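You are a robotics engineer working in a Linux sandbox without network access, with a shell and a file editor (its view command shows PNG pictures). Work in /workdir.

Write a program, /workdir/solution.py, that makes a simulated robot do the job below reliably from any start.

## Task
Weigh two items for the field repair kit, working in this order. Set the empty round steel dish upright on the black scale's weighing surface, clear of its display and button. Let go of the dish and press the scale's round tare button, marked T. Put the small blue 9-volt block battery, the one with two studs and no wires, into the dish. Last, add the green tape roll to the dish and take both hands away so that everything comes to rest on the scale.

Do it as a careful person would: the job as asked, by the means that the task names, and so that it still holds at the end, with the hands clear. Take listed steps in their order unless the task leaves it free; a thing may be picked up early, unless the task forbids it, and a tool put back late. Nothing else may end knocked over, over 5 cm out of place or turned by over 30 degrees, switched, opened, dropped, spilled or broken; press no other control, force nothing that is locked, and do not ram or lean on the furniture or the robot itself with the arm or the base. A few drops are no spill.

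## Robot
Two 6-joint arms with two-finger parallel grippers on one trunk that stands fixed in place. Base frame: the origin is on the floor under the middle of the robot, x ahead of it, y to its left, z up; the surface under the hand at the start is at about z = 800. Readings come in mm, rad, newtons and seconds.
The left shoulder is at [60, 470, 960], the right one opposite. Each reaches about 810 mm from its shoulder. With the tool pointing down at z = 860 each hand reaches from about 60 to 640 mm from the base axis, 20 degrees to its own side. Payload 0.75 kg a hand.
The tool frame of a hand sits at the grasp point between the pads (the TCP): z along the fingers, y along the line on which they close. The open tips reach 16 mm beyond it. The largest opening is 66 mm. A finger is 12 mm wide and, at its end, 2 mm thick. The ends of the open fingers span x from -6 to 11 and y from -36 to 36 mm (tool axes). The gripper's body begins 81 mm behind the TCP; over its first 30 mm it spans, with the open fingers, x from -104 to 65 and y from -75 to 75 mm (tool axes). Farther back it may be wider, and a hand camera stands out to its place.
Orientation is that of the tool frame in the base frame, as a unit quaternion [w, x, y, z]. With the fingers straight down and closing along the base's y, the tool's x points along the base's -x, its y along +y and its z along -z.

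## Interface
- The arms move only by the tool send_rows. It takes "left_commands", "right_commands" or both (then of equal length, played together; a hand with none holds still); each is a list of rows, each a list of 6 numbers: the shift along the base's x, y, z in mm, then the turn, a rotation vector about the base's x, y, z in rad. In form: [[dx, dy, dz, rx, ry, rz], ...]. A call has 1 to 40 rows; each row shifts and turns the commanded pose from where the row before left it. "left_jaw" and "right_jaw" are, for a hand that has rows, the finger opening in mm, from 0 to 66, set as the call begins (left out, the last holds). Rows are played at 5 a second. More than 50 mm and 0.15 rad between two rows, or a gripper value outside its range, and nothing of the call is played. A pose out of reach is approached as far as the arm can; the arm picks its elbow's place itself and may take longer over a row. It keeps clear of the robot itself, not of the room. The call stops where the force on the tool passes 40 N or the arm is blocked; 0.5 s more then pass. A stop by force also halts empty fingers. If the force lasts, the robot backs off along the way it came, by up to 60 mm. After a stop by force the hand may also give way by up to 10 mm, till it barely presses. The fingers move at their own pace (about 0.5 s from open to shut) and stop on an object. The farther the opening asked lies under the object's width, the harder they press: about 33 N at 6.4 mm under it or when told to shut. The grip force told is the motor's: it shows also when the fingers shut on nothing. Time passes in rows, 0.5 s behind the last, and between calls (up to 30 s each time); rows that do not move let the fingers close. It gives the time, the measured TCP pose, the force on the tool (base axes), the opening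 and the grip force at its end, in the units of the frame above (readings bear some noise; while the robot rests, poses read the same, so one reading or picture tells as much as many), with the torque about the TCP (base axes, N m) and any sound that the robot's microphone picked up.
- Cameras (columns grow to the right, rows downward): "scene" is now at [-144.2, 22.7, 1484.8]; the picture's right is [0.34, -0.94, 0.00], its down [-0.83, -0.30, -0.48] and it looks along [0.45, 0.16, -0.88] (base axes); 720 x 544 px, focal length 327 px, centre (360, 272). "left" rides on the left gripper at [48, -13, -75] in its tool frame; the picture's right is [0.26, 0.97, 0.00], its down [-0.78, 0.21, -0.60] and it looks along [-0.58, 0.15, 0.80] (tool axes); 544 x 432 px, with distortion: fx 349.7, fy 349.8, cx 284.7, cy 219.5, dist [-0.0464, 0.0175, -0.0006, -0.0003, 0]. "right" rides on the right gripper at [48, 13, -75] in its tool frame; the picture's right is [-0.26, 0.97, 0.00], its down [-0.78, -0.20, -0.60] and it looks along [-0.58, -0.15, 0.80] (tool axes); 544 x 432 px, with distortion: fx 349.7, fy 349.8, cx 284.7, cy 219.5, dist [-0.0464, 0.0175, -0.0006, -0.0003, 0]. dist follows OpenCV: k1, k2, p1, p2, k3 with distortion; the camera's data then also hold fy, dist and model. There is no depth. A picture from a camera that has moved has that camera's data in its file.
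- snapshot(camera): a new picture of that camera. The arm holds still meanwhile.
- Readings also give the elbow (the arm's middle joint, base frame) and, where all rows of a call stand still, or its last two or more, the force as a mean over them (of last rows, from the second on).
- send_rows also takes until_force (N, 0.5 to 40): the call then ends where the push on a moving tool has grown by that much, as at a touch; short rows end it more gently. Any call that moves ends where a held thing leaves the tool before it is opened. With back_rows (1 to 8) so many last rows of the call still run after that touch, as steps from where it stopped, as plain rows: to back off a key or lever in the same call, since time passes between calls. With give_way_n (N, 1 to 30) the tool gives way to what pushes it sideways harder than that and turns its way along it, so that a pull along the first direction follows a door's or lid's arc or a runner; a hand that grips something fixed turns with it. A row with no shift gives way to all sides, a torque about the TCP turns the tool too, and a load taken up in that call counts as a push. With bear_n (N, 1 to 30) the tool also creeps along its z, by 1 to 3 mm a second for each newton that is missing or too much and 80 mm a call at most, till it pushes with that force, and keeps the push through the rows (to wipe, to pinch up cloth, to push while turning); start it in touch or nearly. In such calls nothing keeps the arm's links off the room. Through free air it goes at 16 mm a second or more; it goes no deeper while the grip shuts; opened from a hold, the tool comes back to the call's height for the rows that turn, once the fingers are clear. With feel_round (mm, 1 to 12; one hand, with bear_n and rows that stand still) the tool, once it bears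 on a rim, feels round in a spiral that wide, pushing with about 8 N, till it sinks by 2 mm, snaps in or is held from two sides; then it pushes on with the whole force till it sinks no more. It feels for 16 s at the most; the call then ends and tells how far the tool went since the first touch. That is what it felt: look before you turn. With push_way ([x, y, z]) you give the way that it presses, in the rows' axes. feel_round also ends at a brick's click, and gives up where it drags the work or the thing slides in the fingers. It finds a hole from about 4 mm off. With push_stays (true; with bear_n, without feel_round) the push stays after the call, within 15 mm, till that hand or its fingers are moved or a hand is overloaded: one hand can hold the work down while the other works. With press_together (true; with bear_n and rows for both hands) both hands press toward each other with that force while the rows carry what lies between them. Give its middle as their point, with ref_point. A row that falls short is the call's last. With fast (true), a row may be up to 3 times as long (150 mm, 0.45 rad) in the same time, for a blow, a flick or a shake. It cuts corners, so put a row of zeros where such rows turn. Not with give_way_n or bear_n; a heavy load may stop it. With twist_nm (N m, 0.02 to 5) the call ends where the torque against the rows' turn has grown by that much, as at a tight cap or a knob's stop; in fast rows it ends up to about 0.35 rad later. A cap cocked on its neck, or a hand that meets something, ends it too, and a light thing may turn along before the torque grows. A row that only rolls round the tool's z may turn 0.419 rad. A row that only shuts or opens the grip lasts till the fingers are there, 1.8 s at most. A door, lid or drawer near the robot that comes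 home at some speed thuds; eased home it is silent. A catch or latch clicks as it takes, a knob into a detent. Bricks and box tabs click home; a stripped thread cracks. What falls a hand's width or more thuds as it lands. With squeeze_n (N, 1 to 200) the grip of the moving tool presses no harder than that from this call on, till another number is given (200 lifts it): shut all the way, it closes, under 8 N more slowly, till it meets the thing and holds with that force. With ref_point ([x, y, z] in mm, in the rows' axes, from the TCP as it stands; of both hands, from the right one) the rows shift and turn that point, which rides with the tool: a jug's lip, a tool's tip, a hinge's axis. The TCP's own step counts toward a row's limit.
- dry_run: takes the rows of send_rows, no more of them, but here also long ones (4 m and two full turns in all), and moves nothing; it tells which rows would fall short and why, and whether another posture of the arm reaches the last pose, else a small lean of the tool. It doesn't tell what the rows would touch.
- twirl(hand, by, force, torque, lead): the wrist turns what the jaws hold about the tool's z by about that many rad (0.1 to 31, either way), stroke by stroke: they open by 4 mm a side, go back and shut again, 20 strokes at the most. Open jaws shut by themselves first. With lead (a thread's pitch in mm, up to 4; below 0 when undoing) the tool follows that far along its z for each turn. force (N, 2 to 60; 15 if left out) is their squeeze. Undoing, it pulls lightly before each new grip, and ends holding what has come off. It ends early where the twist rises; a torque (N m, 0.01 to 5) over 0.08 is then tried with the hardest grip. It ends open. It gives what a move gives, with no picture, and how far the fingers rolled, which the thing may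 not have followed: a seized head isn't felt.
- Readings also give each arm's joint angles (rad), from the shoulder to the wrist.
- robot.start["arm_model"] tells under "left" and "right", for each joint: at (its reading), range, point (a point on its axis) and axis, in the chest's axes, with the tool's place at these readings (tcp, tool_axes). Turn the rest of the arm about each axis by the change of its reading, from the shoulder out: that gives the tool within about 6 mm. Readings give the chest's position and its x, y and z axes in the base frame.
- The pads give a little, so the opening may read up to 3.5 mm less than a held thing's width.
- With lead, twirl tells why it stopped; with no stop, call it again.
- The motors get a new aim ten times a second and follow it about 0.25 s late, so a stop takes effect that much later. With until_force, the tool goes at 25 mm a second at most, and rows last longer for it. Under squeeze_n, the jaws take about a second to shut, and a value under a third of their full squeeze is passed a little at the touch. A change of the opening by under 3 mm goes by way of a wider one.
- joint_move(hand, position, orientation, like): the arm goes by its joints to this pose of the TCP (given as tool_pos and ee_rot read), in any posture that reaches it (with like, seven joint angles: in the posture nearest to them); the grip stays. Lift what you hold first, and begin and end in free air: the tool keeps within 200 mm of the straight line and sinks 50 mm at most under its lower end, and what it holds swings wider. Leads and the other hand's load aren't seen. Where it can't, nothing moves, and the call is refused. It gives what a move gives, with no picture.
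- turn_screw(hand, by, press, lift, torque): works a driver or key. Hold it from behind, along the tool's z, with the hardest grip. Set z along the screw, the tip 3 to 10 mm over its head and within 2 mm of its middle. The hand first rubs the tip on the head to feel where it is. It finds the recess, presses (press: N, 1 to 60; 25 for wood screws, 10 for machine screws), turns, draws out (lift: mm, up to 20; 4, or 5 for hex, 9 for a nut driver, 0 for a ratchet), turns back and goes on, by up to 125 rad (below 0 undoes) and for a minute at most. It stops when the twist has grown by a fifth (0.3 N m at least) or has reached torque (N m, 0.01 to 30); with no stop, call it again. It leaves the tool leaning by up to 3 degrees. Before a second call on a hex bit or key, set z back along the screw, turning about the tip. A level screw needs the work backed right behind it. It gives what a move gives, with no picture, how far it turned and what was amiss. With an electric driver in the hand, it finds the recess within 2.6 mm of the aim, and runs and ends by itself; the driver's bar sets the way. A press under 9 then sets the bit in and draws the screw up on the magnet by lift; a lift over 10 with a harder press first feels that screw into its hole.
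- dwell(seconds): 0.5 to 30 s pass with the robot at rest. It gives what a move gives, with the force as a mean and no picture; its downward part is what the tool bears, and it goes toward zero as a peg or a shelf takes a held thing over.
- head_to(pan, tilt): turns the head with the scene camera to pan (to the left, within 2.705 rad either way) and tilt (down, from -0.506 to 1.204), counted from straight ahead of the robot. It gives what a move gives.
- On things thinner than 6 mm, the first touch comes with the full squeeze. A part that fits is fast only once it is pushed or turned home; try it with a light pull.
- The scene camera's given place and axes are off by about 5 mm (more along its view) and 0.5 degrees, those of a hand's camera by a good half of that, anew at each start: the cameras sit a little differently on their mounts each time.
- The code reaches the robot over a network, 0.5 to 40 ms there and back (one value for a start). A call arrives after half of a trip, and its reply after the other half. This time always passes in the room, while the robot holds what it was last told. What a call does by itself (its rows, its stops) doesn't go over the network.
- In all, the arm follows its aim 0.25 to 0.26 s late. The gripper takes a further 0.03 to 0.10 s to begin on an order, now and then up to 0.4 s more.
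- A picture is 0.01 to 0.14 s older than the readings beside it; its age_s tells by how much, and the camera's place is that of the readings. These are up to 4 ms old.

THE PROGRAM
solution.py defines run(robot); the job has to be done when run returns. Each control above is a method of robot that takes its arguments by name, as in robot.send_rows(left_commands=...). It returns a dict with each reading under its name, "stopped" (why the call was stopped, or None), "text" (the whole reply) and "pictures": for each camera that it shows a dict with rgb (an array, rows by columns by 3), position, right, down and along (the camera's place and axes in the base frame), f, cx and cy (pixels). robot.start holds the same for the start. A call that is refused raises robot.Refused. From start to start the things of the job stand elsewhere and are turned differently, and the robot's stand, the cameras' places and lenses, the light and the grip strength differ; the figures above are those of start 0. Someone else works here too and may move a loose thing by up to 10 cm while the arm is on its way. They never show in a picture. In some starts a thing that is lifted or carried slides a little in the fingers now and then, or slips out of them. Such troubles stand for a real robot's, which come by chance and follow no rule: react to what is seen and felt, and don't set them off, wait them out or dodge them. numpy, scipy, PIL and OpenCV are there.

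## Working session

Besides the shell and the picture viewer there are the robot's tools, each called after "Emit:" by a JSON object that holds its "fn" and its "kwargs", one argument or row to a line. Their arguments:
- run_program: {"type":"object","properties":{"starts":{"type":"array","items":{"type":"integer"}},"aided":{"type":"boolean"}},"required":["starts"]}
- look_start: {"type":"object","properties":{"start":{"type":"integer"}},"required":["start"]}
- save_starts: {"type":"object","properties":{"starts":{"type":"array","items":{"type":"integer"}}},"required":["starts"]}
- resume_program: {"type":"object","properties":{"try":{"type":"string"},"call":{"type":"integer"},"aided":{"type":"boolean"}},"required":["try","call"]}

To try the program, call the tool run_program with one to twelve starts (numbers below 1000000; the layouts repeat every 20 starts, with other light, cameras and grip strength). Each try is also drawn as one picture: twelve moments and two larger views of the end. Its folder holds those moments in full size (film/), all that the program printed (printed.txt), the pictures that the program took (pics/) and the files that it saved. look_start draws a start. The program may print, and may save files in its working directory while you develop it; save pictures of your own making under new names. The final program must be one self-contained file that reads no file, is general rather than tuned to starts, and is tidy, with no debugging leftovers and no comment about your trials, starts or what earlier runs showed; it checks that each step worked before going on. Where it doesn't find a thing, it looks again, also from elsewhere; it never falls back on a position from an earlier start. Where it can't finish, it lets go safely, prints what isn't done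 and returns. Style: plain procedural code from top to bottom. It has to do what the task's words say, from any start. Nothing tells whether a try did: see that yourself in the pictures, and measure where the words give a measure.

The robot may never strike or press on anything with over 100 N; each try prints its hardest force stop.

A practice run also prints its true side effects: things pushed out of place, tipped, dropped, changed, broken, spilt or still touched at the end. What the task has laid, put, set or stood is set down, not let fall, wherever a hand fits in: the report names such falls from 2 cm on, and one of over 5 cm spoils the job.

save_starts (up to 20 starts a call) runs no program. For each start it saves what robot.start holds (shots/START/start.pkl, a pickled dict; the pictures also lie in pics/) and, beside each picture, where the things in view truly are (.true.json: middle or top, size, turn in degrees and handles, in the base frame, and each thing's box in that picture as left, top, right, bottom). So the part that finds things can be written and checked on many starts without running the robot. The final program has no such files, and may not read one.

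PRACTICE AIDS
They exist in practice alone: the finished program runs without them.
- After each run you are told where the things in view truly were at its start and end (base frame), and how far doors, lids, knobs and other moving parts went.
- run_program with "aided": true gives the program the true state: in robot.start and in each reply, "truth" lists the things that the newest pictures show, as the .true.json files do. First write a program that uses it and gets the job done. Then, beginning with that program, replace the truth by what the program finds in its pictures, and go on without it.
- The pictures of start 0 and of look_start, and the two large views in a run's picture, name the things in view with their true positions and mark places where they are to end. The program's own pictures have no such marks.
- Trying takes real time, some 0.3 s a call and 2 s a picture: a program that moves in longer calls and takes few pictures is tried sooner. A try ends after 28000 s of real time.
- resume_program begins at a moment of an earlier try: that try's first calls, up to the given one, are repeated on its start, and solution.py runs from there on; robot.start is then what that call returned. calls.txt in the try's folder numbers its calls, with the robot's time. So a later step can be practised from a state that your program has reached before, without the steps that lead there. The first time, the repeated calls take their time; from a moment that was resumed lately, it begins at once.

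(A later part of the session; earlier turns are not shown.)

Emit:
{"fn": "run_program", "kwargs": {
  "starts": [400,401,402,403,404,405,406,407,408,409],
  "aided": false
}}

```text
start 400: the program ran to its end; ended at 408 s after 258 calls; force stops 0; side effects: none; picture: runs/028_start400/film.png
truly, at the start (base frame, mm): parts dish middle [390.0, 131.0, 821.0], turned 83.0 degrees; parts scale pan top [398.0, -100.0, 818.0], turned -90.0 degrees; parts scale tare button middle [294.0, -155.0, 819.0], slid to -0.0 (shut 0.0, open 2.0); block battery middle [377.0, 374.0, 824.0], turned 22.0 degrees; insulating tape middle [388.0, 293.0, 809.0], turned 179.0 degrees; parts scale middle [380.0, -100.0, 809.0], turned -90.0 degrees; red battery plug middle [658.0, -9.0, 846.0], turned 162.0 degrees; black pack lead middle [674.0, 47.0, 851.0]; red pack lead middle [675.0, 47.0, 852.0]; purple battery pack middle [669.0, 54.0, 843.0], turned -88.0 degrees; LED strip offcut middle [644.0, 88.0, 804.0]; axle carrier middle [676.0, 57.0, 823.0], turned -89.0 degrees; clear balance plug middle [666.0, 126.0, 848.0], turned -151.0 degrees; sleeved voltage regulator middle [695.0, 55.0, 840.0], turned -90.0 degrees; red power socket middle [720.0, 82.0, 828.0], turned 66.0 degrees
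truly, at the end (base frame, mm): parts dish middle [393.0, -106.0, 839.0], turned 127.0 degrees; parts scale pan top [398.0, -100.0, 818.0], turned -90.0 degrees; parts scale tare button middle [294.0, -155.0, 819.0], slid to -0.0 (shut 0.0, open 2.0); block battery middle [414.0, -72.0, 856.0], turned -30.0 degrees; insulating tape middle [369.0, -108.0, 841.0], turned 166.0 degrees; bare spare frame middle [585.0, -554.0, 801.0], turned -70.0 degrees; bare spare frame middle [584.0, -680.0, 801.0], turned -20.0 degrees; flux brush middle [580.0, 650.0, 805.0], turned -10.0 degrees; purple pasted board middle [565.0, 765.0, 806.0], turned -98.0 degrees
truly, parts that move: parts scale tare button slides from 0 (shut) to 2 (open) mm: -0 at the start, -0 to 2 on the way, -0 at the end

start 401: the program ran to its end; ended at 422 s after 241 calls; force stops 0; side effects: none; picture: runs/028_start401/film.png
truly, at the start (base frame, mm): parts dish middle [311.0, 55.0, 821.0], turned -143.0 degrees; parts scale pan top [398.0, -150.0, 818.0], turned -90.0 degrees; parts scale tare button middle [294.0, -205.0, 819.0], slid to -0.0 (shut 0.0, open 2.0); block battery middle [348.0, 205.0, 824.0], turned -93.0 degrees; insulating tape middle [377.0, 345.0, 809.0], turned 44.0 degrees; parts scale middle [380.0, -150.0, 809.0], turned -90.0 degrees; red battery plug middle [658.0, -59.0, 846.0], turned 162.0 degrees; black pack lead middle [674.0, -3.0, 851.0]; red pack lead middle [675.0, -3.0, 852.0]; purple battery pack middle [669.0, 4.0, 843.0], turned -88.0 degrees; black sleeved pack cable middle [654.0, 37.0, 834.0]; LED strip offcut middle [644.0, 38.0, 804.0]; axle carrier middle [676.0, 7.0, 823.0], turned -89.0 degrees; red balance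 lead middle [671.0, 50.0, 845.0]; clear balance plug middle [666.0, 76.0, 848.0], turned -151.0 degrees; sleeved voltage regulator middle [695.0, 5.0, 840.0], turned -90.0 degrees
truly, at the end (base frame, mm): parts dish middle [399.0, -149.0, 839.0], turned 163.0 degrees; parts scale pan top [398.0, -150.0, 818.0], turned -90.0 degrees; parts scale tare button middle [294.0, -205.0, 819.0], slid to -0.0 (shut 0.0, open 2.0); block battery middle [432.0, -131.0, 856.0], turned -150.0 degrees; insulating tape middle [378.0, -152.0, 841.0], turned -2.0 degrees; bare spare frame middle [585.0, -604.0, 801.0], turned -70.0 degrees; flux brush middle [580.0, 600.0, 805.0], turned -10.0 degrees; purple pasted board middle [565.0, 715.0, 806.0], turned -98.0 degrees; bare spare frame middle [584.0, -730.0, 801.0], turned -20.0 degrees; yellow spare pack middle [670.0, -465.0, 808.0], turned 0.0 degrees; blue heat-proof board middle [575.0, 780.0, 802.0], turned -90.0 degrees
truly, parts that move: parts scale tare button slides from 0 (shut) to 2 (open) mm: -0 at the start, -0 to 2 on the way, -0 at the end
Trying again, as the dish is not where it was.

start 402: the program ran to its end; ended at 407 s after 247 calls; force stops 0; side effects: none; picture: runs/028_start402/film.png
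truly, at the start (base frame, mm): parts dish middle [480.0, 94.0, 821.0], turned -67.0 degrees; parts scale pan top [448.0, -150.0, 818.0], turned -90.0 degrees; parts scale tare button middle [344.0, -205.0, 819.0], slid to -0.0 (shut 0.0, open 2.0); block battery middle [385.0, 300.0, 824.0], turned 96.0 degrees; insulating tape middle [528.0, 245.0, 809.0], turned -100.0 degrees; parts scale middle [430.0, -150.0, 809.0], turned -90.0 degrees
truly, at the end (base frame, mm): parts dish middle [450.0, -146.0, 839.0], turned -145.0 degrees; parts scale pan top [448.0, -150.0, 818.0], turned -90.0 degrees; parts scale tare button middle [344.0, -205.0, 819.0], slid to -0.0 (shut 0.0, open 2.0); block battery middle [480.0, -124.0, 856.0], turned 120.0 degrees; insulating tape middle [427.0, -134.0, 841.0], turned -88.0 degrees; bare spare frame middle [635.0, -604.0, 801.0], turned -70.0 degrees; flux brush middle [629.0, 600.0, 805.0], turned -10.0 degrees; purple pasted board middle [615.0, 715.0, 806.0], turned -98.0 degrees; bare spare frame middle [634.0, -730.0, 801.0], turned -20.0 degrees
truly, parts that move: parts scale tare button slides from 0 (shut) to 2 (open) mm: -0 at the start, -0 to 2 on the way, -0 at the end

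start 403: the program ran to its end; ended at 371 s after 205 calls; force stops 0; side effects: none; picture: runs/028_start403/film.png
truly, at the start (base frame, mm): parts dish middle [405.0, 147.0, 821.0], turned 74.0 degrees; parts scale pan top [398.0, -50.0, 818.0], turned -90.0 degrees; parts scale tare button middle [294.0, -105.0, 819.0], slid to -0.0 (shut 0.0, open 2.0); block battery middle [325.0, 417.0, 824.0], turned 27.0 degrees; insulating tape middle [409.0, 370.0, 809.0], turned 105.0 degrees; parts scale middle [380.0, -50.0, 809.0], turned -90.0 degrees; red battery plug middle [658.0, 41.0, 846.0], turned 162.0 degrees; black pack lead middle [674.0, 98.0, 851.0]; red pack lead middle [675.0, 98.0, 852.0]; purple battery pack middle [669.0, 105.0, 843.0], turned -88.0 degrees; black sleeved pack cable middle [654.0, 138.0, 834.0]; axle carrier middle [676.0, 107.0, 823.0], turned -89.0 degrees; LED strip offcut middle [644.0, 138.0, 804.0]; sleeved voltage regulator middle [695.0, 105.0, 840.0], turned -90.0 degrees; black shrink sleeve middle [645.0, 580.0, 802.0], turned 10.0 degrees; red encoder power wire middle [738.0, 353.0, 814.0]
truly, at the end (base frame, mm): parts dish middle [397.0, -50.0, 839.0], turned 101.0 degrees; parts scale pan top [398.0, -50.0, 818.0], turned -90.0 degrees; parts scale tare button middle [294.0, -105.0, 819.0], slid to -0.0 (shut 0.0, open 2.0); block battery middle [381.0, -18.0, 856.0], turned -60.0 degrees; insulating tape middle [406.0, -73.0, 841.0], turned 17.0 degrees; bare spare frame middle [585.0, -504.0, 801.0], turned -70.0 degrees; bare spare frame middle [584.0, -630.0, 801.0], turned -20.0 degrees; flux brush middle [579.0, 700.0, 805.0], turned -10.0 degrees; purple pasted board middle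 [565.0, 815.0, 806.0], turned -98.0 degrees
truly, parts that move: parts scale tare button slides from 0 (shut) to 2 (open) mm: -0 at the start, -0 to 2 on the way, -0 at the end

start 404: the program ran to its end; ended at 427 s after 257 calls; force stops 0; side effects: none; picture: runs/028_start404/film.png
truly, at the start (base frame, mm): parts dish middle [287.0, 84.0, 821.0], turned -93.0 degrees; parts scale pan top [398.0, -150.0, 818.0], turned -90.0 degrees; parts scale tare button middle [294.0, -205.0, 819.0], slid to -0.0 (shut 0.0, open 2.0); block battery middle [372.0, 213.0, 824.0], turned -163.0 degrees; insulating tape middle [413.0, 311.0, 809.0], turned 74.0 degrees; parts scale middle [380.0, -150.0, 809.0], turned -90.0 degrees; clear balance plug middle [666.0, 76.0, 848.0], turned -151.0 degrees; black sleeved pack cable middle [654.0, 37.0, 834.0]; red balance lead middle [671.0, 50.0, 845.0]; LED strip offcut middle [644.0, 38.0, 804.0]; purple battery pack middle [669.0, 4.0, 843.0], turned -88.0 degrees; red slip ring lead middle [695.0, 44.0, 838.0]; black pack lead middle [674.0, -3.0, 851.0]; red pack lead middle [675.0, -3.0, 852.0]; red battery plug middle [658.0, -59.0, 846.0], turned 162.0 degrees; axle carrier middle [676.0, 7.0, 823.0], turned -89.0 degrees
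truly, at the end (base frame, mm): parts dish middle [398.0, -146.0, 839.0], turned -120.0 degrees; parts scale pan top [398.0, -150.0, 818.0], turned -90.0 degrees; parts scale tare button middle [294.0, -205.0, 819.0], slid to -0.0 (shut 0.0, open 2.0); block battery middle [433.0, -127.0, 856.0], turned 30.0 degrees; insulating tape middle [379.0, -149.0, 841.0], turned 47.0 degrees; bare spare frame middle [585.0, -604.0, 801.0], turned -70.0 degrees; flux brush middle [580.0, 600.0, 805.0], turned -10.0 degrees; purple pasted board middle [565.0, 715.0, 806.0], turned -98.0 degrees; bare spare frame middle [584.0, -730.0, 801.0], turned -20.0 degrees; yellow spare pack middle [670.0, -465.0, 808.0], turned 0.0 degrees
truly, parts that move: parts scale tare button slides from 0 (shut) to 2 (open) mm: -0 at the start, -0 to 2 on the way, -0 at the end
Trying again, as the dish is not where it was.

start 405: the program ran to its end; ended at 343 s after 196 calls; force stops 0; side effects: none; picture: runs/028_start405/film.png
truly, at the start (base frame, mm): parts dish middle [351.0, 44.0, 821.0], turned -15.0 degrees; parts scale pan top [398.0, -150.0, 818.0], turned -90.0 degrees; parts scale tare button middle [294.0, -205.0, 819.0], slid to -0.0 (shut 0.0, open 2.0); block battery middle [354.0, 343.0, 824.0], turned 56.0 degrees; insulating tape middle [435.0, 253.0, 809.0], turned -72.0 degrees; parts scale middle [380.0, -150.0, 809.0], turned -90.0 degrees; red battery plug middle [658.0, -59.0, 846.0], turned 162.0 degrees; black sleeved pack cable middle [654.0, 37.0, 834.0]; black pack lead middle [674.0, -3.0, 851.0]; purple battery pack middle [669.0, 4.0, 843.0], turned -88.0 degrees; red pack lead middle [675.0, -3.0, 852.0]; LED strip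 offcut middle [644.0, 38.0, 804.0]; red balance lead middle [671.0, 50.0, 845.0]; axle carrier middle [676.0, 7.0, 823.0], turned -89.0 degrees; clear balance plug middle [666.0, 76.0, 848.0], turned -151.0 degrees; sleeved voltage regulator middle [695.0, 5.0, 840.0], turned -90.0 degrees
truly, at the end (base frame, mm): parts dish middle [396.0, -147.0, 839.0], turned -67.0 degrees; parts scale pan top [398.0, -150.0, 818.0], turned -90.0 degrees; parts scale tare button middle [294.0, -205.0, 819.0], slid to -0.0 (shut 0.0, open 2.0); block battery middle [361.0, -165.0, 856.0], turned 31.0 degrees; insulating tape middle [417.0, -142.0, 841.0], turned -143.0 degrees; bare spare frame middle [585.0, -604.0, 801.0], turned -70.0 degrees; flux brush middle [580.0, 600.0, 805.0], turned -10.0 degrees; purple pasted board middle [565.0, 715.0, 806.0], turned -98.0 degrees; bare spare frame middle [584.0, -730.0, 801.0], turned -20.0 degrees; blue heat-proof board middle [575.0, 780.0, 802.0], turned -90.0 degrees; yellow spare pack middle [670.0, -465.0, 808.0], turned 0.0 degrees
truly, parts that move: parts scale tare button slides from 0 (shut) to 2 (open) mm: -0 at the start, -0 to 2 on the way, -0 at the end

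start 406: the program ran to its end; ended at 320 s after 183 calls; force stops 0; side effects: none; picture: runs/028_start406/film.png
truly, at the start (base frame, mm): parts dish middle [428.0, 184.0, 821.0], turned 93.0 degrees; parts scale pan top [448.0, -50.0, 818.0], turned -90.0 degrees; parts scale tare button middle [344.0, -105.0, 819.0], slid to -0.0 (shut 0.0, open 2.0); block battery middle [314.0, 186.0, 824.0], turned -1.0 degrees; insulating tape middle [488.0, 409.0, 809.0], turned -58.0 degrees; parts scale middle [430.0, -50.0, 809.0], turned -90.0 degrees; red battery plug middle [708.0, 41.0, 846.0], turned 162.0 degrees; black pack lead middle [724.0, 98.0, 851.0]; red pack lead middle [725.0, 98.0, 852.0]; purple battery pack middle [719.0, 105.0, 843.0], turned -88.0 degrees; black sleeved pack cable middle [704.0, 138.0, 834.0]; LED strip offcut middle [694.0, 138.0, 804.0]; axle carrier middle [726.0, 107.0, 823.0], turned -89.0 degrees; red balance lead middle [721.0, 150.0, 845.0]
truly, at the end (base frame, mm): parts dish middle [445.0, -47.0, 839.0], turned 121.0 degrees; parts scale pan top [448.0, -50.0, 818.0], turned -90.0 degrees; block battery middle [429.0, -18.0, 856.0], turned -60.0 degrees; insulating tape middle [462.0, -56.0, 841.0], turned -94.0 degrees; bare spare frame middle [635.0, -504.0, 801.0], turned -70.0 degrees; bare spare frame middle [634.0, -630.0, 801.0], turned -20.0 degrees; flux brush middle [629.0, 700.0, 805.0], turned -10.0 degrees
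truly, parts that move: parts scale tare button slides from 0 (shut) to 2 (open) mm: -0 at the start, -0 to 2 on the way, -0 at the end

start 407: the program ran to its end; ended at 441 s after 261 calls; force stops 0; side effects: none; picture: runs/028_start407/film.png
truly, at the start (base frame, mm): parts dish middle [380.0, 95.0, 821.0], turned -90.0 degrees; parts scale pan top [398.0, -100.0, 818.0], turned -90.0 degrees; parts scale tare button middle [294.0, -155.0, 819.0], slid to -0.0 (shut 0.0, open 2.0); block battery middle [256.0, 173.0, 824.0], turned -124.0 degrees; insulating tape middle [354.0, 254.0, 809.0], turned 92.0 degrees; parts scale middle [380.0, -100.0, 809.0], turned -90.0 degrees; clear balance plug middle [666.0, 126.0, 848.0], turned -151.0 degrees; red battery plug middle [658.0, -9.0, 846.0], turned 162.0 degrees; black sleeved pack cable middle [654.0, 88.0, 834.0]; red balance lead middle [671.0, 100.0, 845.0]
truly, at the end (base frame, mm): parts dish middle [403.0, -99.0, 839.0], turned -175.0 degrees; parts scale pan top [398.0, -100.0, 818.0], turned -90.0 degrees; parts scale tare button middle [294.0, -155.0, 819.0], slid to -0.0 (shut 0.0, open 2.0); block battery middle [421.0, -64.0, 856.0], turned -119.0 degrees; insulating tape middle [400.0, -122.0, 841.0], turned 1.0 degrees; bare spare frame middle [585.0, -554.0, 801.0], turned -70.0 degrees; flux brush middle [579.0, 650.0, 805.0], turned -10.0 degrees; bare spare frame middle [584.0, -680.0, 801.0], turned -20.0 degrees; purple pasted board middle [565.0, 765.0, 806.0], turned -98.0 degrees
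truly, parts that move: parts scale tare button slides from 0 (shut) to 2 (open) mm: -0 at the start, -0 to 2 on the way, -0 at the end

start 408: the program ran to its end; ended at 420 s after 243 calls; force stops 0; side effects: none; picture: runs/028_start408/film.png
truly, at the start (base frame, mm): parts dish middle [400.0, 110.0, 821.0], turned 150.0 degrees; parts scale pan top [398.0, -100.0, 818.0], turned -90.0 degrees; parts scale tare button middle [294.0, -155.0, 819.0], slid to -0.0 (shut 0.0, open 2.0); block battery middle [420.0, 340.0, 824.0], turned -157.0 degrees; insulating tape middle [335.0, 290.0, 809.0], turned 44.0 degrees; parts scale middle [380.0, -100.0, 809.0], turned -90.0 degrees; red battery plug middle [658.0, -9.0, 846.0], turned 162.0 degrees; black pack lead middle [674.0, 47.0, 851.0]; red pack lead middle [675.0, 47.0, 852.0]; purple battery pack middle [669.0, 54.0, 843.0], turned -88.0 degrees; black sleeved pack cable middle [654.0, 87.0, 834.0]; axle carrier middle [676.0, 57.0, 823.0], turned -89.0 degrees; clear balance plug middle [666.0, 126.0, 848.0], turned -151.0 degrees; LED strip offcut middle [644.0, 88.0, 804.0]; sleeved voltage regulator middle [695.0, 55.0, 840.0], turned -90.0 degrees; red power socket middle [720.0, 82.0, 828.0], turned 66.0 degrees
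truly, at the end (base frame, mm): parts dish middle [405.0, -98.0, 839.0], turned -173.0 degrees; parts scale pan top [398.0, -100.0, 818.0], turned -90.0 degrees; parts scale tare button middle [294.0, -155.0, 819.0], slid to -0.0 (shut 0.0, open 2.0); block battery middle [422.0, -69.0, 856.0], turned 152.0 degrees; insulating tape middle [407.0, -118.0, 841.0], turned -47.0 degrees; bare spare frame middle [585.0, -554.0, 801.0], turned -70.0 degrees; flux brush middle [580.0, 650.0, 805.0], turned -10.0 degrees; bare spare frame middle [584.0, -680.0, 801.0], turned -20.0 degrees; purple pasted board middle [565.0, 765.0, 806.0], turned -98.0 degrees
truly, parts that move: parts scale tare button slides from 0 (shut) to 2 (open) mm: -0 at the start, -0 to 2 on the way, -0 at the end
Trying again, as the dish is not where it was.

start 409: the program ran to its end; ended at 369 s after 223 calls; force stops 0; side effects: none; picture: runs/028_start409/film.png
truly, at the start (base frame, mm): parts dish middle [439.0, 149.0, 821.0], turned 104.0 degrees; parts scale pan top [398.0, -50.0, 818.0], turned -90.0 degrees; parts scale tare button middle [294.0, -105.0, 819.0], slid to -0.0 (shut 0.0, open 2.0); block battery middle [395.0, 275.0, 824.0], turned 41.0 degrees; insulating tape middle [375.0, 373.0, 809.0], turned -128.0 degrees; parts scale middle [380.0, -50.0, 809.0], turned -90.0 degrees; red battery plug middle [658.0, 41.0, 846.0], turned 162.0 degrees; black pack lead middle [674.0, 97.0, 851.0]; red pack lead middle [675.0, 97.0, 852.0]; purple battery pack middle [669.0, 104.0, 843.0], turned -88.0 degrees; black sleeved pack cable middle [654.0, 137.0, 834.0]; axle carrier middle [676.0, 107.0, 823.0], turned -89.0 degrees; LED strip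 offcut middle [644.0, 138.0, 804.0]; sleeved voltage regulator middle [695.0, 105.0, 840.0], turned -90.0 degrees; red balance lead middle [671.0, 150.0, 845.0]; clear balance plug middle [666.0, 176.0, 848.0], turned -151.0 degrees
truly, at the end (base frame, mm): parts dish middle [397.0, -49.0, 839.0], turned 127.0 degrees; parts scale pan top [398.0, -50.0, 818.0], turned -90.0 degrees; parts scale tare button middle [294.0, -105.0, 819.0], slid to -0.0 (shut 0.0, open 2.0); block battery middle [378.0, -19.0, 856.0], turned -61.0 degrees; insulating tape middle [418.0, -63.0, 841.0], turned -164.0 degrees; bare spare frame middle [585.0, -504.0, 801.0], turned -70.0 degrees; bare spare frame middle [584.0, -630.0, 801.0], turned -20.0 degrees; flux brush middle [580.0, 700.0, 805.0], turned -10.0 degrees
truly, parts that move: parts scale tare button slides from 0 (shut) to 2 (open) mm: -0 at the start, -0 to 1.8 on the way, -0 at the end
```

```bash
cd /workdir; python3 dev/displays.py 028; cat dev/displays.py | head -40
```

```text
import sys
exec(open('/workdir/dev/lib.py').read())
rows=[]
for d in sorted(glob.glob(f'/workdir/runs/{sys.argv[1]}*')):
    fs=sorted(glob.glob(d+'/pics/*.png'),key=lambda f:int(f.split('/')[-1].split('_')[0]))
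    im=cv2.imread(fs[-1])[...,::-1].copy(); im=(255*(im/255.)**.7).astype(np.uint8)
    cv2.putText(im,d.split('_')[-1],(8,28),0,.9,(255,255,0),2); rows.append(im)
sheet(rows,4,sc=.72)
```

View /tmp/a.png

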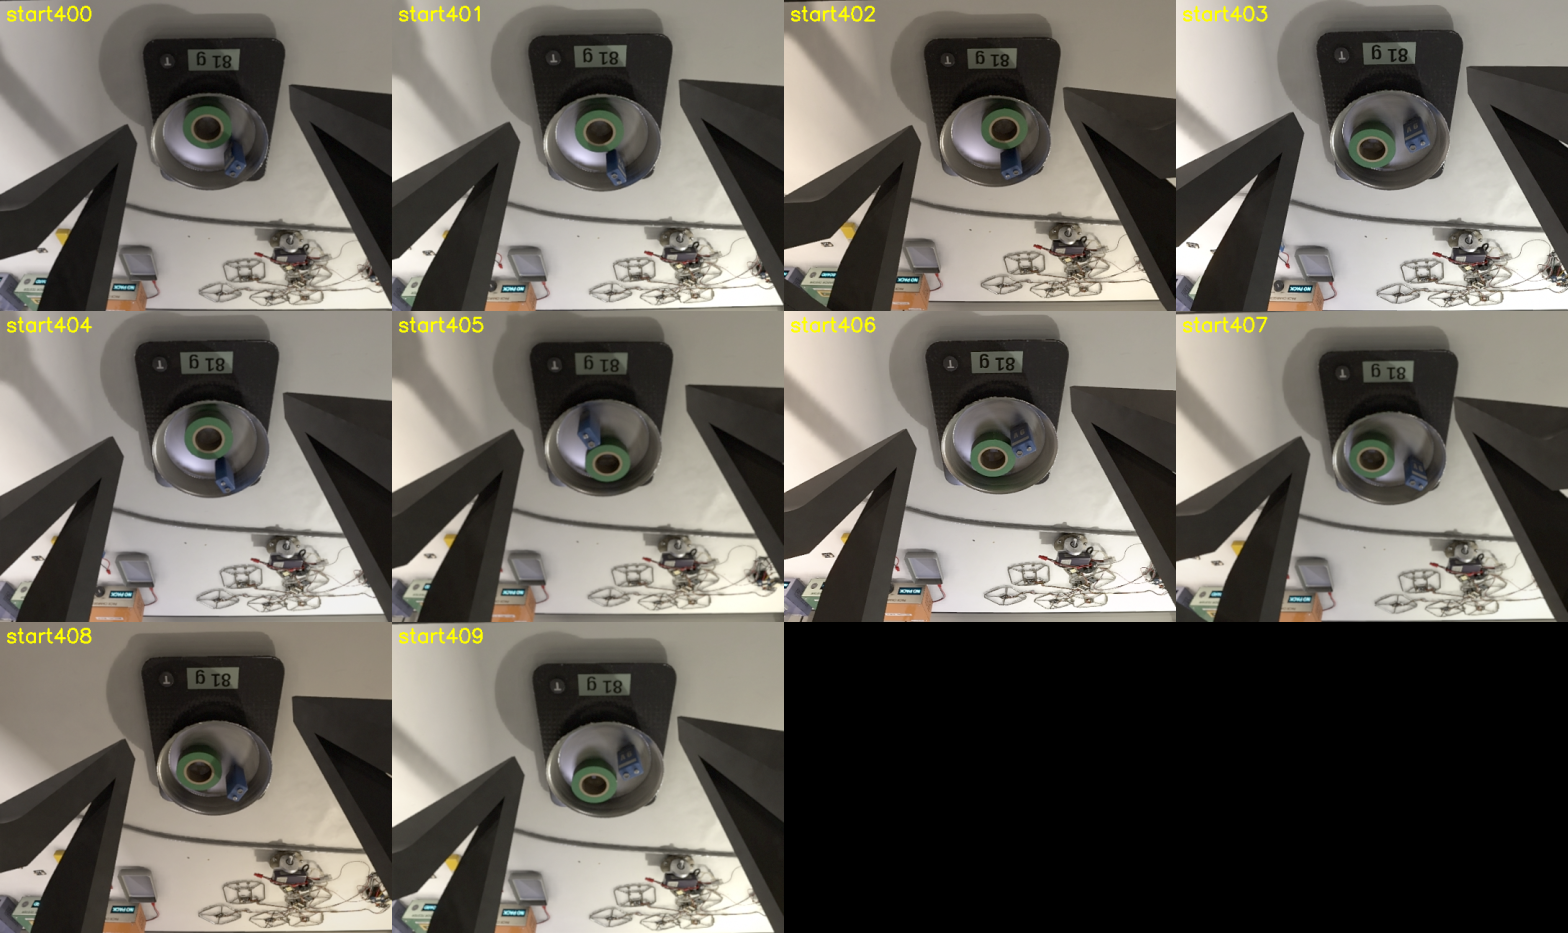

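Emit:
{"fn": "run_program", "kwargs": {
  "starts": [410,411,412,413,414,415,416,417,418,419],
  "aided": false
}}

```text
start 410: the program ran to its end; ended at 463 s after 279 calls; force stops 0; side effects: none; picture: runs/029_start410/film.png
truly, at the start (base frame, mm): parts dish middle [333.0, 110.0, 821.0], turned -22.0 degrees; parts scale pan top [398.0, -100.0, 818.0], turned -90.0 degrees; parts scale tare button middle [294.0, -155.0, 819.0], slid to -0.0 (shut 0.0, open 2.0); block battery middle [352.0, 301.0, 824.0], turned 126.0 degrees; insulating tape middle [346.0, 380.0, 809.0], turned -153.0 degrees; parts scale middle [380.0, -100.0, 809.0], turned -90.0 degrees; red battery plug middle [658.0, -9.0, 846.0], turned 162.0 degrees
truly, at the end (base frame, mm): parts dish middle [401.0, -101.0, 839.0], turned -100.0 degrees; parts scale pan top [398.0, -100.0, 818.0], turned -90.0 degrees; parts scale tare button middle [294.0, -155.0, 819.0], slid to -0.0 (shut 0.0, open 2.0); block battery middle [426.0, -66.0, 856.0], turned 60.0 degrees; insulating tape middle [381.0, -102.0, 841.0], turned -180.0 degrees; bare spare frame middle [585.0, -554.0, 801.0], turned -70.0 degrees; bare spare frame middle [584.0, -680.0, 801.0], turned -20.0 degrees; flux brush middle [580.0, 650.0, 805.0], turned -10.0 degrees; purple pasted board middle [565.0, 765.0, 806.0], turned -98.0 degrees
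truly, parts that move: parts scale tare button slides from 0 (shut) to 2 (open) mm: -0 at the start, -0 to 2 on the way, -0 at the end

start 411: the program ran to its end; ended at 443 s after 264 calls; force stops 0; side effects: none; picture: runs/029_start411/film.png
truly, at the start (base frame, mm): parts dish middle [334.0, 128.0, 821.0], turned -78.0 degrees; parts scale pan top [398.0, -100.0, 818.0], turned -90.0 degrees; parts scale tare button middle [294.0, -155.0, 819.0], slid to -0.0 (shut 0.0, open 2.0); block battery middle [361.0, 296.0, 824.0], turned 140.0 degrees; insulating tape middle [465.0, 388.0, 809.0], turned 101.0 degrees; parts scale middle [380.0, -100.0, 809.0], turned -90.0 degrees; red battery plug middle [658.0, -9.0, 846.0], turned 162.0 degrees; black pack lead middle [674.0, 47.0, 851.0]; red pack lead middle [675.0, 47.0, 852.0]; purple battery pack middle [669.0, 54.0, 843.0], turned -88.0 degrees; LED strip offcut middle [644.0, 88.0, 804.0]; axle carrier middle [676.0, 57.0, 823.0], turned -89.0 degrees; sleeved voltage regulator middle [695.0, 55.0, 840.0], turned -90.0 degrees; clear balance plug middle [666.0, 126.0, 848.0], turned -151.0 degrees
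truly, at the end (base frame, mm): parts dish middle [400.0, -100.0, 839.0], turned -172.0 degrees; parts scale pan top [398.0, -100.0, 818.0], turned -90.0 degrees; parts scale tare button middle [294.0, -155.0, 819.0], slid to -0.0 (shut 0.0, open 2.0); block battery middle [424.0, -65.0, 856.0], turned 150.0 degrees; insulating tape middle [381.0, -95.0, 841.0], turned 72.0 degrees; bare spare frame middle [585.0, -554.0, 801.0], turned -70.0 degrees; bare spare frame middle [584.0, -680.0, 801.0], turned -20.0 degrees; flux brush middle [580.0, 650.0, 805.0], turned -10.0 degrees; purple pasted board middle [565.0, 765.0, 806.0], turned -98.0 degrees
truly, parts that move: parts scale tare button slides from 0 (shut) to 2 (open) mm: -0 at the start, -0 to 2 on the way, -0 at the end
Trying again, as the dish is not where it was.

start 412: the program ran to its end; ended at 349 s after 200 calls; force stops 0; side effects: none; picture: runs/029_start412/film.png
truly, at the start (base frame, mm): parts dish middle [336.0, 121.0, 821.0], turned 89.0 degrees; parts scale pan top [398.0, -100.0, 818.0], turned -90.0 degrees; parts scale tare button middle [294.0, -155.0, 819.0], slid to -0.0 (shut 0.0, open 2.0); block battery middle [325.0, 363.0, 824.0], turned 59.0 degrees; insulating tape middle [427.0, 311.0, 809.0], turned 114.0 degrees; parts scale middle [380.0, -100.0, 809.0], turned -90.0 degrees; red battery plug middle [658.0, -9.0, 846.0], turned 162.0 degrees; black pack lead middle [674.0, 47.0, 851.0]; red pack lead middle [675.0, 47.0, 852.0]; purple battery pack middle [669.0, 54.0, 843.0], turned -88.0 degrees; black sleeved pack cable middle [654.0, 87.0, 834.0]; axle carrier middle [676.0, 57.0, 823.0], turned -89.0 degrees; LED strip offcut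 middle [644.0, 88.0, 804.0]; sleeved voltage regulator middle [695.0, 55.0, 840.0], turned -90.0 degrees; clear balance plug middle [666.0, 126.0, 848.0], turned -151.0 degrees; M3 screw middle [565.0, 536.0, 803.0], turned -160.0 degrees
truly, at the end (base frame, mm): parts dish middle [399.0, -102.0, 839.0], turned 133.0 degrees; parts scale pan top [398.0, -100.0, 818.0], turned -90.0 degrees; parts scale tare button middle [294.0, -155.0, 819.0], slid to -0.0 (shut 0.0, open 2.0); block battery middle [416.0, -68.0, 856.0], turned 61.0 degrees; insulating tape middle [397.0, -120.0, 841.0], turned 22.0 degrees; bare spare frame middle [585.0, -554.0, 801.0], turned -70.0 degrees; bare spare frame middle [584.0, -680.0, 801.0], turned -20.0 degrees; flux brush middle [580.0, 650.0, 805.0], turned -10.0 degrees; purple pasted board middle [565.0, 765.0, 806.0], turned -98.0 degrees
truly, parts that move: parts scale tare button slides from 0 (shut) to 2 (open) mm: -0 at the start, -0 to 2 on the way, -0 at the end

start 413: the program ran to its end; ended at 401 s after 237 calls; force stops 0; side effects: none; picture: runs/029_start413/film.png
truly, at the start (base frame, mm): parts dish middle [302.0, -7.0, 821.0], turned -158.0 degrees; parts scale pan top [398.0, -200.0, 818.0], turned -90.0 degrees; parts scale tare button middle [294.0, -255.0, 819.0], slid to -0.0 (shut 0.0, open 2.0); block battery middle [251.0, 293.0, 824.0], turned 142.0 degrees; insulating tape middle [459.0, 85.0, 809.0], turned -69.0 degrees; parts scale middle [380.0, -200.0, 809.0], turned -90.0 degrees; red battery plug middle [658.0, -109.0, 846.0], turned 162.0 degrees; black pack lead middle [674.0, -53.0, 851.0]; red pack lead middle [675.0, -53.0, 852.0]; purple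 battery pack middle [669.0, -46.0, 843.0], turned -88.0 degrees; black sleeved pack cable middle [654.0, -13.0, 834.0]; axle carrier middle [676.0, -43.0, 823.0], turned -89.0 degrees; LED strip offcut middle [644.0, -12.0, 804.0]; sleeved voltage regulator middle [695.0, -45.0, 840.0], turned -90.0 degrees; red balance lead middle [671.0, 0.0, 845.0]; clear balance plug middle [666.0, 26.0, 848.0], turned -151.0 degrees
truly, at the end (base frame, mm): parts dish middle [398.0, -205.0, 839.0], turned 165.0 degrees; parts scale pan top [398.0, -200.0, 818.0], turned -90.0 degrees; parts scale tare button middle [294.0, -255.0, 819.0], slid to -0.0 (shut 0.0, open 2.0); block battery middle [366.0, -230.0, 856.0], turned 31.0 degrees; insulating tape middle [418.0, -198.0, 841.0], turned -134.0 degrees; bare spare frame middle [585.0, -654.0, 801.0], turned -70.0 degrees; purple pasted board middle [565.0, 665.0, 806.0], turned -98.0 degrees; flux brush middle [580.0, 550.0, 805.0], turned -10.0 degrees; blue heat-proof board middle [575.0, 730.0, 802.0], turned -90.0 degrees; bare spare frame middle [584.0, -780.0, 801.0], turned -20.0 degrees; sponge middle [300.0, 900.0, 816.0]; green power board middle [575.0, 770.0, 809.0], turned -84.0 degrees; yellow spare pack middle [670.0, -515.0, 808.0], turned 0.0 degrees; parts scale middle [380.0, -200.0, 809.0], turned -90.0 degrees; blue spare pack middle [670.0, -445.0, 808.0], turned 0.0 degrees; flux remover spray middle [400.0, 970.0, 912.0], turned -70.0 degrees
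truly, parts that move: parts scale tare button slides from 0 (shut) to 2 (open) mm: -0 at the start, -0 to 2 on the way, -0 at the end

start 414: the program ran to its end; ended at 354 s after 194 calls; force stops 0; side effects: none; picture: runs/029_start414/film.png
truly, at the start (base frame, mm): parts dish middle [444.0, 98.0, 821.0], turned 92.0 degrees; parts scale pan top [398.0, -100.0, 818.0], turned -90.0 degrees; parts scale tare button middle [294.0, -155.0, 819.0], slid to -0.0 (shut 0.0, open 2.0); block battery middle [267.0, 327.0, 824.0], turned 55.0 degrees; insulating tape middle [372.0, 355.0, 809.0], turned -140.0 degrees; parts scale middle [380.0, -100.0, 809.0], turned -90.0 degrees; M3 screw middle [565.0, 536.0, 803.0], turned -160.0 degrees; M3 screw middle [599.0, 559.0, 803.0], turned -50.0 degrees; black shrink sleeve middle [645.0, 530.0, 802.0], turned 10.0 degrees; clear balance plug middle [666.0, 126.0, 848.0], turned -151.0 degrees; red encoder power wire middle [738.0, 303.0, 814.0]; flux brush middle [580.0, 650.0, 805.0], turned -10.0 degrees; red battery plug middle [658.0, -9.0, 846.0], turned 162.0 degrees; black encoder power wire middle [741.0, 308.0, 812.0]; red shrink sleeve middle [670.0, 570.0, 802.0], turned -25.0 degrees; motor driver board middle [736.0, 277.0, 804.0], turned -12.0 degrees
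truly, at the end (base frame, mm): parts dish middle [399.0, -100.0, 839.0], turned 19.0 degrees; parts scale pan top [398.0, -100.0, 818.0], turned -90.0 degrees; parts scale tare button middle [294.0, -155.0, 819.0], slid to -0.0 (shut 0.0, open 2.0); block battery middle [418.0, -66.0, 856.0], turned 61.0 degrees; insulating tape middle [397.0, -121.0, 841.0], turned 110.0 degrees; bare spare frame middle [585.0, -554.0, 801.0], turned -70.0 degrees; flux brush middle [580.0, 650.0, 805.0], turned -10.0 degrees; bare spare frame middle [584.0, -680.0, 801.0], turned -20.0 degrees; purple pasted board middle [565.0, 765.0, 806.0], turned -98.0 degrees
truly, parts that move: parts scale tare button slides from 0 (shut) to 2 (open) mm: -0 at the start, -0 to 2 on the way, -0 at the end

start 415: the program ran to its end; ended at 429 s after 240 calls; force stops 0; side effects: none; picture: runs/029_start415/film.png
truly, at the start (base frame, mm): parts dish middle [325.0, 160.0, 821.0], turned -82.0 degrees; parts scale pan top [398.0, -50.0, 818.0], turned -90.0 degrees; parts scale tare button middle [294.0, -105.0, 819.0], slid to -0.0 (shut 0.0, open 2.0); block battery middle [250.0, 434.0, 824.0], turned 53.0 degrees; insulating tape middle [454.0, 431.0, 809.0], turned 180.0 degrees; parts scale middle [380.0, -50.0, 809.0], turned -90.0 degrees; M3 screw middle [565.0, 586.0, 803.0], turned -160.0 degrees; red battery plug middle [658.0, 41.0, 846.0], turned 162.0 degrees; M3 screw middle [599.0, 609.0, 803.0], turned -50.0 degrees; black pack lead middle [674.0, 97.0, 851.0]; purple battery pack middle [669.0, 104.0, 843.0], turned -88.0 degrees; red pack lead middle [675.0, 97.0, 852.0]; black sleeved pack cable middle [654.0, 137.0, 834.0];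 LED strip offcut middle [644.0, 138.0, 804.0]; axle carrier middle [676.0, 107.0, 823.0], turned -89.0 degrees; red balance lead middle [671.0, 150.0, 845.0]
truly, at the end (base frame, mm): parts dish middle [399.0, -44.0, 839.0], turned -34.0 degrees; parts scale pan top [398.0, -50.0, 818.0], turned -90.0 degrees; parts scale tare button middle [294.0, -105.0, 819.0], slid to -0.0 (shut 0.0, open 2.0); block battery middle [377.0, -18.0, 856.0], turned -59.0 degrees; insulating tape middle [410.0, -66.0, 841.0], turned 115.0 degrees; bare spare frame middle [585.0, -504.0, 801.0], turned -70.0 degrees; bare spare frame middle [584.0, -630.0, 801.0], turned -20.0 degrees; flux brush middle [580.0, 700.0, 805.0], turned -10.0 degrees; purple pasted board middle [565.0, 815.0, 806.0], turned -98.0 degrees
truly, parts that move: parts scale tare button slides from 0 (shut) to 2 (open) mm: -0 at the start, -0 to 2 on the way, -0 at the end
Trying again, as the tape is not where it was.

start 416: the program ran to its end; ended at 382 s after 226 calls; force stops 0; side effects: none; picture: runs/029_start416/film.png
truly, at the start (base frame, mm): parts dish middle [374.0, 171.0, 821.0], turned 60.0 degrees; parts scale pan top [448.0, -50.0, 818.0], turned -90.0 degrees; parts scale tare button middle [344.0, -105.0, 819.0], slid to -0.0 (shut 0.0, open 2.0); block battery middle [313.0, 392.0, 824.0], turned 42.0 degrees; insulating tape middle [537.0, 262.0, 809.0], turned 14.0 degrees; parts scale middle [430.0, -50.0, 809.0], turned -90.0 degrees
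truly, at the end (base frame, mm): parts dish middle [450.0, -49.0, 839.0], turned -6.0 degrees; parts scale pan top [448.0, -50.0, 818.0], turned -90.0 degrees; block battery middle [430.0, -9.0, 856.0], turned -60.0 degrees; insulating tape middle [461.0, -62.0, 841.0], turned -16.0 degrees; bare spare frame middle [635.0, -504.0, 801.0], turned -70.0 degrees; bare spare frame middle [634.0, -630.0, 801.0], turned -20.0 degrees; flux brush middle [630.0, 700.0, 805.0], turned -10.0 degrees
truly, parts that move: parts scale tare button slides from 0 (shut) to 2 (open) mm: -0 at the start, -0 to 2 on the way, -0 at the end

start 417: the program ran to its end; ended at 366 s after 208 calls; force stops 0; side effects: none; picture: runs/029_start417/film.png
truly, at the start (base frame, mm): parts dish middle [299.0, 193.0, 821.0], turned -80.0 degrees; parts scale pan top [398.0, -50.0, 818.0], turned -90.0 degrees; parts scale tare button middle [294.0, -105.0, 819.0], slid to -0.0 (shut 0.0, open 2.0); block battery middle [418.0, 302.0, 824.0], turned 31.0 degrees; insulating tape middle [399.0, 424.0, 809.0], turned -160.0 degrees; parts scale middle [380.0, -50.0, 809.0], turned -90.0 degrees; M3 screw middle [565.0, 586.0, 803.0], turned -160.0 degrees; red battery plug middle [658.0, 41.0, 846.0], turned 162.0 degrees; purple battery pack middle [669.0, 104.0, 843.0], turned -88.0 degrees; black pack lead middle [674.0, 97.0, 851.0]; M3 screw middle [599.0, 609.0, 803.0], turned -50.0 degrees; black sleeved pack cable middle [654.0, 137.0, 834.0]; red pack lead middle [675.0, 97.0, 852.0]; LED strip offcut middle [644.0, 138.0, 804.0]; axle carrier middle [676.0, 107.0, 823.0], turned -89.0 degrees; black shrink sleeve middle [645.0, 580.0, 802.0], turned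 10.0 degrees
truly, at the end (base frame, mm): parts dish middle [399.0, -47.0, 839.0], turned -132.0 degrees; parts scale pan top [398.0, -50.0, 818.0], turned -90.0 degrees; parts scale tare button middle [294.0, -105.0, 819.0], slid to -0.0 (shut 0.0, open 2.0); block battery middle [379.0, -13.0, 856.0], turned -58.0 degrees; insulating tape middle [420.0, -59.0, 841.0], turned 145.0 degrees; bare spare frame middle [585.0, -504.0, 801.0], turned -70.0 degrees; bare spare frame middle [584.0, -630.0, 801.0], turned -20.0 degrees; flux brush middle [580.0, 700.0, 805.0], turned -10.0 degrees
truly, parts that move: parts scale tare button slides from 0 (shut) to 2 (open) mm: -0 at the start, -0 to 2 on the way, -0 at the end

start 418: the program ran to its end; ended at 428 s after 269 calls; force stops 0; side effects: none; picture: runs/029_start418/film.png
truly, at the start (base frame, mm): parts dish middle [369.0, 54.0, 821.0], turned -83.0 degrees; parts scale pan top [398.0, -150.0, 818.0], turned -90.0 degrees; parts scale tare button middle [294.0, -205.0, 819.0], slid to -0.0 (shut 0.0, open 2.0); block battery middle [301.0, 345.0, 824.0], turned -171.0 degrees; insulating tape middle [312.0, 200.0, 809.0], turned 177.0 degrees; parts scale middle [380.0, -150.0, 809.0], turned -90.0 degrees; M3 screw middle [565.0, 486.0, 803.0], turned -160.0 degrees; red battery plug middle [658.0, -59.0, 846.0], turned 162.0 degrees; black pack lead middle [674.0, -2.0, 851.0]; red pack lead middle [675.0, -2.0, 852.0]; purple battery pack middle [669.0, 5.0, 843.0], turned -88.0 degrees; black shrink sleeve middle [645.0, 480.0, 802.0], turned 10.0 degrees; LED strip offcut middle [644.0, 38.0, 804.0]; axle carrier middle [676.0, 7.0, 823.0], turned -89.0 degrees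; sleeved voltage regulator middle [695.0, 5.0, 840.0], turned -90.0 degrees; red encoder power wire middle [738.0, 253.0, 814.0]
truly, at the end (base frame, mm): parts dish middle [399.0, -144.0, 839.0], turned -120.0 degrees; parts scale pan top [398.0, -150.0, 818.0], turned -90.0 degrees; parts scale tare button middle [294.0, -205.0, 819.0], slid to -0.0 (shut 0.0, open 2.0); block battery middle [365.0, -160.0, 856.0], turned 31.0 degrees; insulating tape middle [418.0, -129.0, 841.0], turned 120.0 degrees; bare spare frame middle [585.0, -604.0, 801.0], turned -70.0 degrees; flux brush middle [579.0, 600.0, 805.0], turned -10.0 degrees; purple pasted board middle [565.0, 715.0, 806.0], turned -98.0 degrees; bare spare frame middle [584.0, -730.0, 801.0], turned -20.0 degrees; blue heat-proof board middle [575.0, 780.0, 802.0], turned -90.0 degrees; yellow spare pack middle [670.0, -465.0, 808.0], turned 0.0 degrees
truly, parts that move: parts scale tare button slides from 0 (shut) to 2 (open) mm: -0 at the start, -0 to 2 on the way, -0 at the end

start 419: the program ran to its end; ended at 399 s after 236 calls; force stops 0; side effects: none; picture: runs/029_start419/film.png
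truly, at the start (base frame, mm): parts dish middle [494.0, 98.0, 821.0], turned -100.0 degrees; parts scale pan top [448.0, -100.0, 818.0], turned -90.0 degrees; parts scale tare button middle [344.0, -155.0, 819.0], slid to -0.0 (shut 0.0, open 2.0); block battery middle [361.0, 158.0, 824.0], turned 60.0 degrees; insulating tape middle [425.0, 251.0, 809.0], turned 131.0 degrees; parts scale middle [430.0, -100.0, 809.0], turned -90.0 degrees
truly, at the end (base frame, mm): parts dish middle [450.0, -100.0, 839.0], turned -61.0 degrees; parts scale pan top [448.0, -100.0, 818.0], turned -90.0 degrees; parts scale tare button middle [344.0, -155.0, 819.0], slid to -0.0 (shut 0.0, open 2.0); block battery middle [465.0, -64.0, 856.0], turned 46.0 degrees; insulating tape middle [452.0, -119.0, 841.0], turned 31.0 degrees; bare spare frame middle [635.0, -554.0, 801.0], turned -70.0 degrees; flux brush middle [630.0, 650.0, 805.0], turned -10.0 degrees; bare spare frame middle [634.0, -680.0, 801.0], turned -20.0 degrees
truly, parts that move: parts scale tare button slides from 0 (shut) to 2 (open) mm: -0 at the start, -0 to 2 on the way, -0 at the end
```

```bash
cd /workdir; cp solution.py dev/old/solution_029.py; python3 dev/displays.py 029; for d in runs/028_* runs/029_*; do echo "$d: $(cat $d/printed.txt | tr '\n' ' ')"; done; grep -nE "open\(|pickle|import |truth|start[0-9]|debug" solution.py
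```

```text
runs/028_start400: 
runs/028_start401: Trying again, as the dish is not where it was. 
runs/028_start402: 
runs/028_start403: 
runs/028_start404: Trying again, as the dish is not where it was. 
runs/028_start405: 
runs/028_start406: 
runs/028_start407: 
runs/028_start408: Trying again, as the dish is not where it was. 
runs/028_start409: 
runs/029_start410: 
runs/029_start411: Trying again, as the dish is not where it was. 
runs/029_start412: 
runs/029_start413: 
runs/029_start414: 
runs/029_start415: Trying again, as the tape is not where it was. 
runs/029_start416: 
runs/029_start417: 
runs/029_start418: 
runs/029_start419: 
7:from itertools import islice, product
8:from types import SimpleNamespace
10:import cv2
11:import numpy as np
12:from scipy.ndimage import map_coordinates
13:from scipy.spatial.transform import Rotation
```

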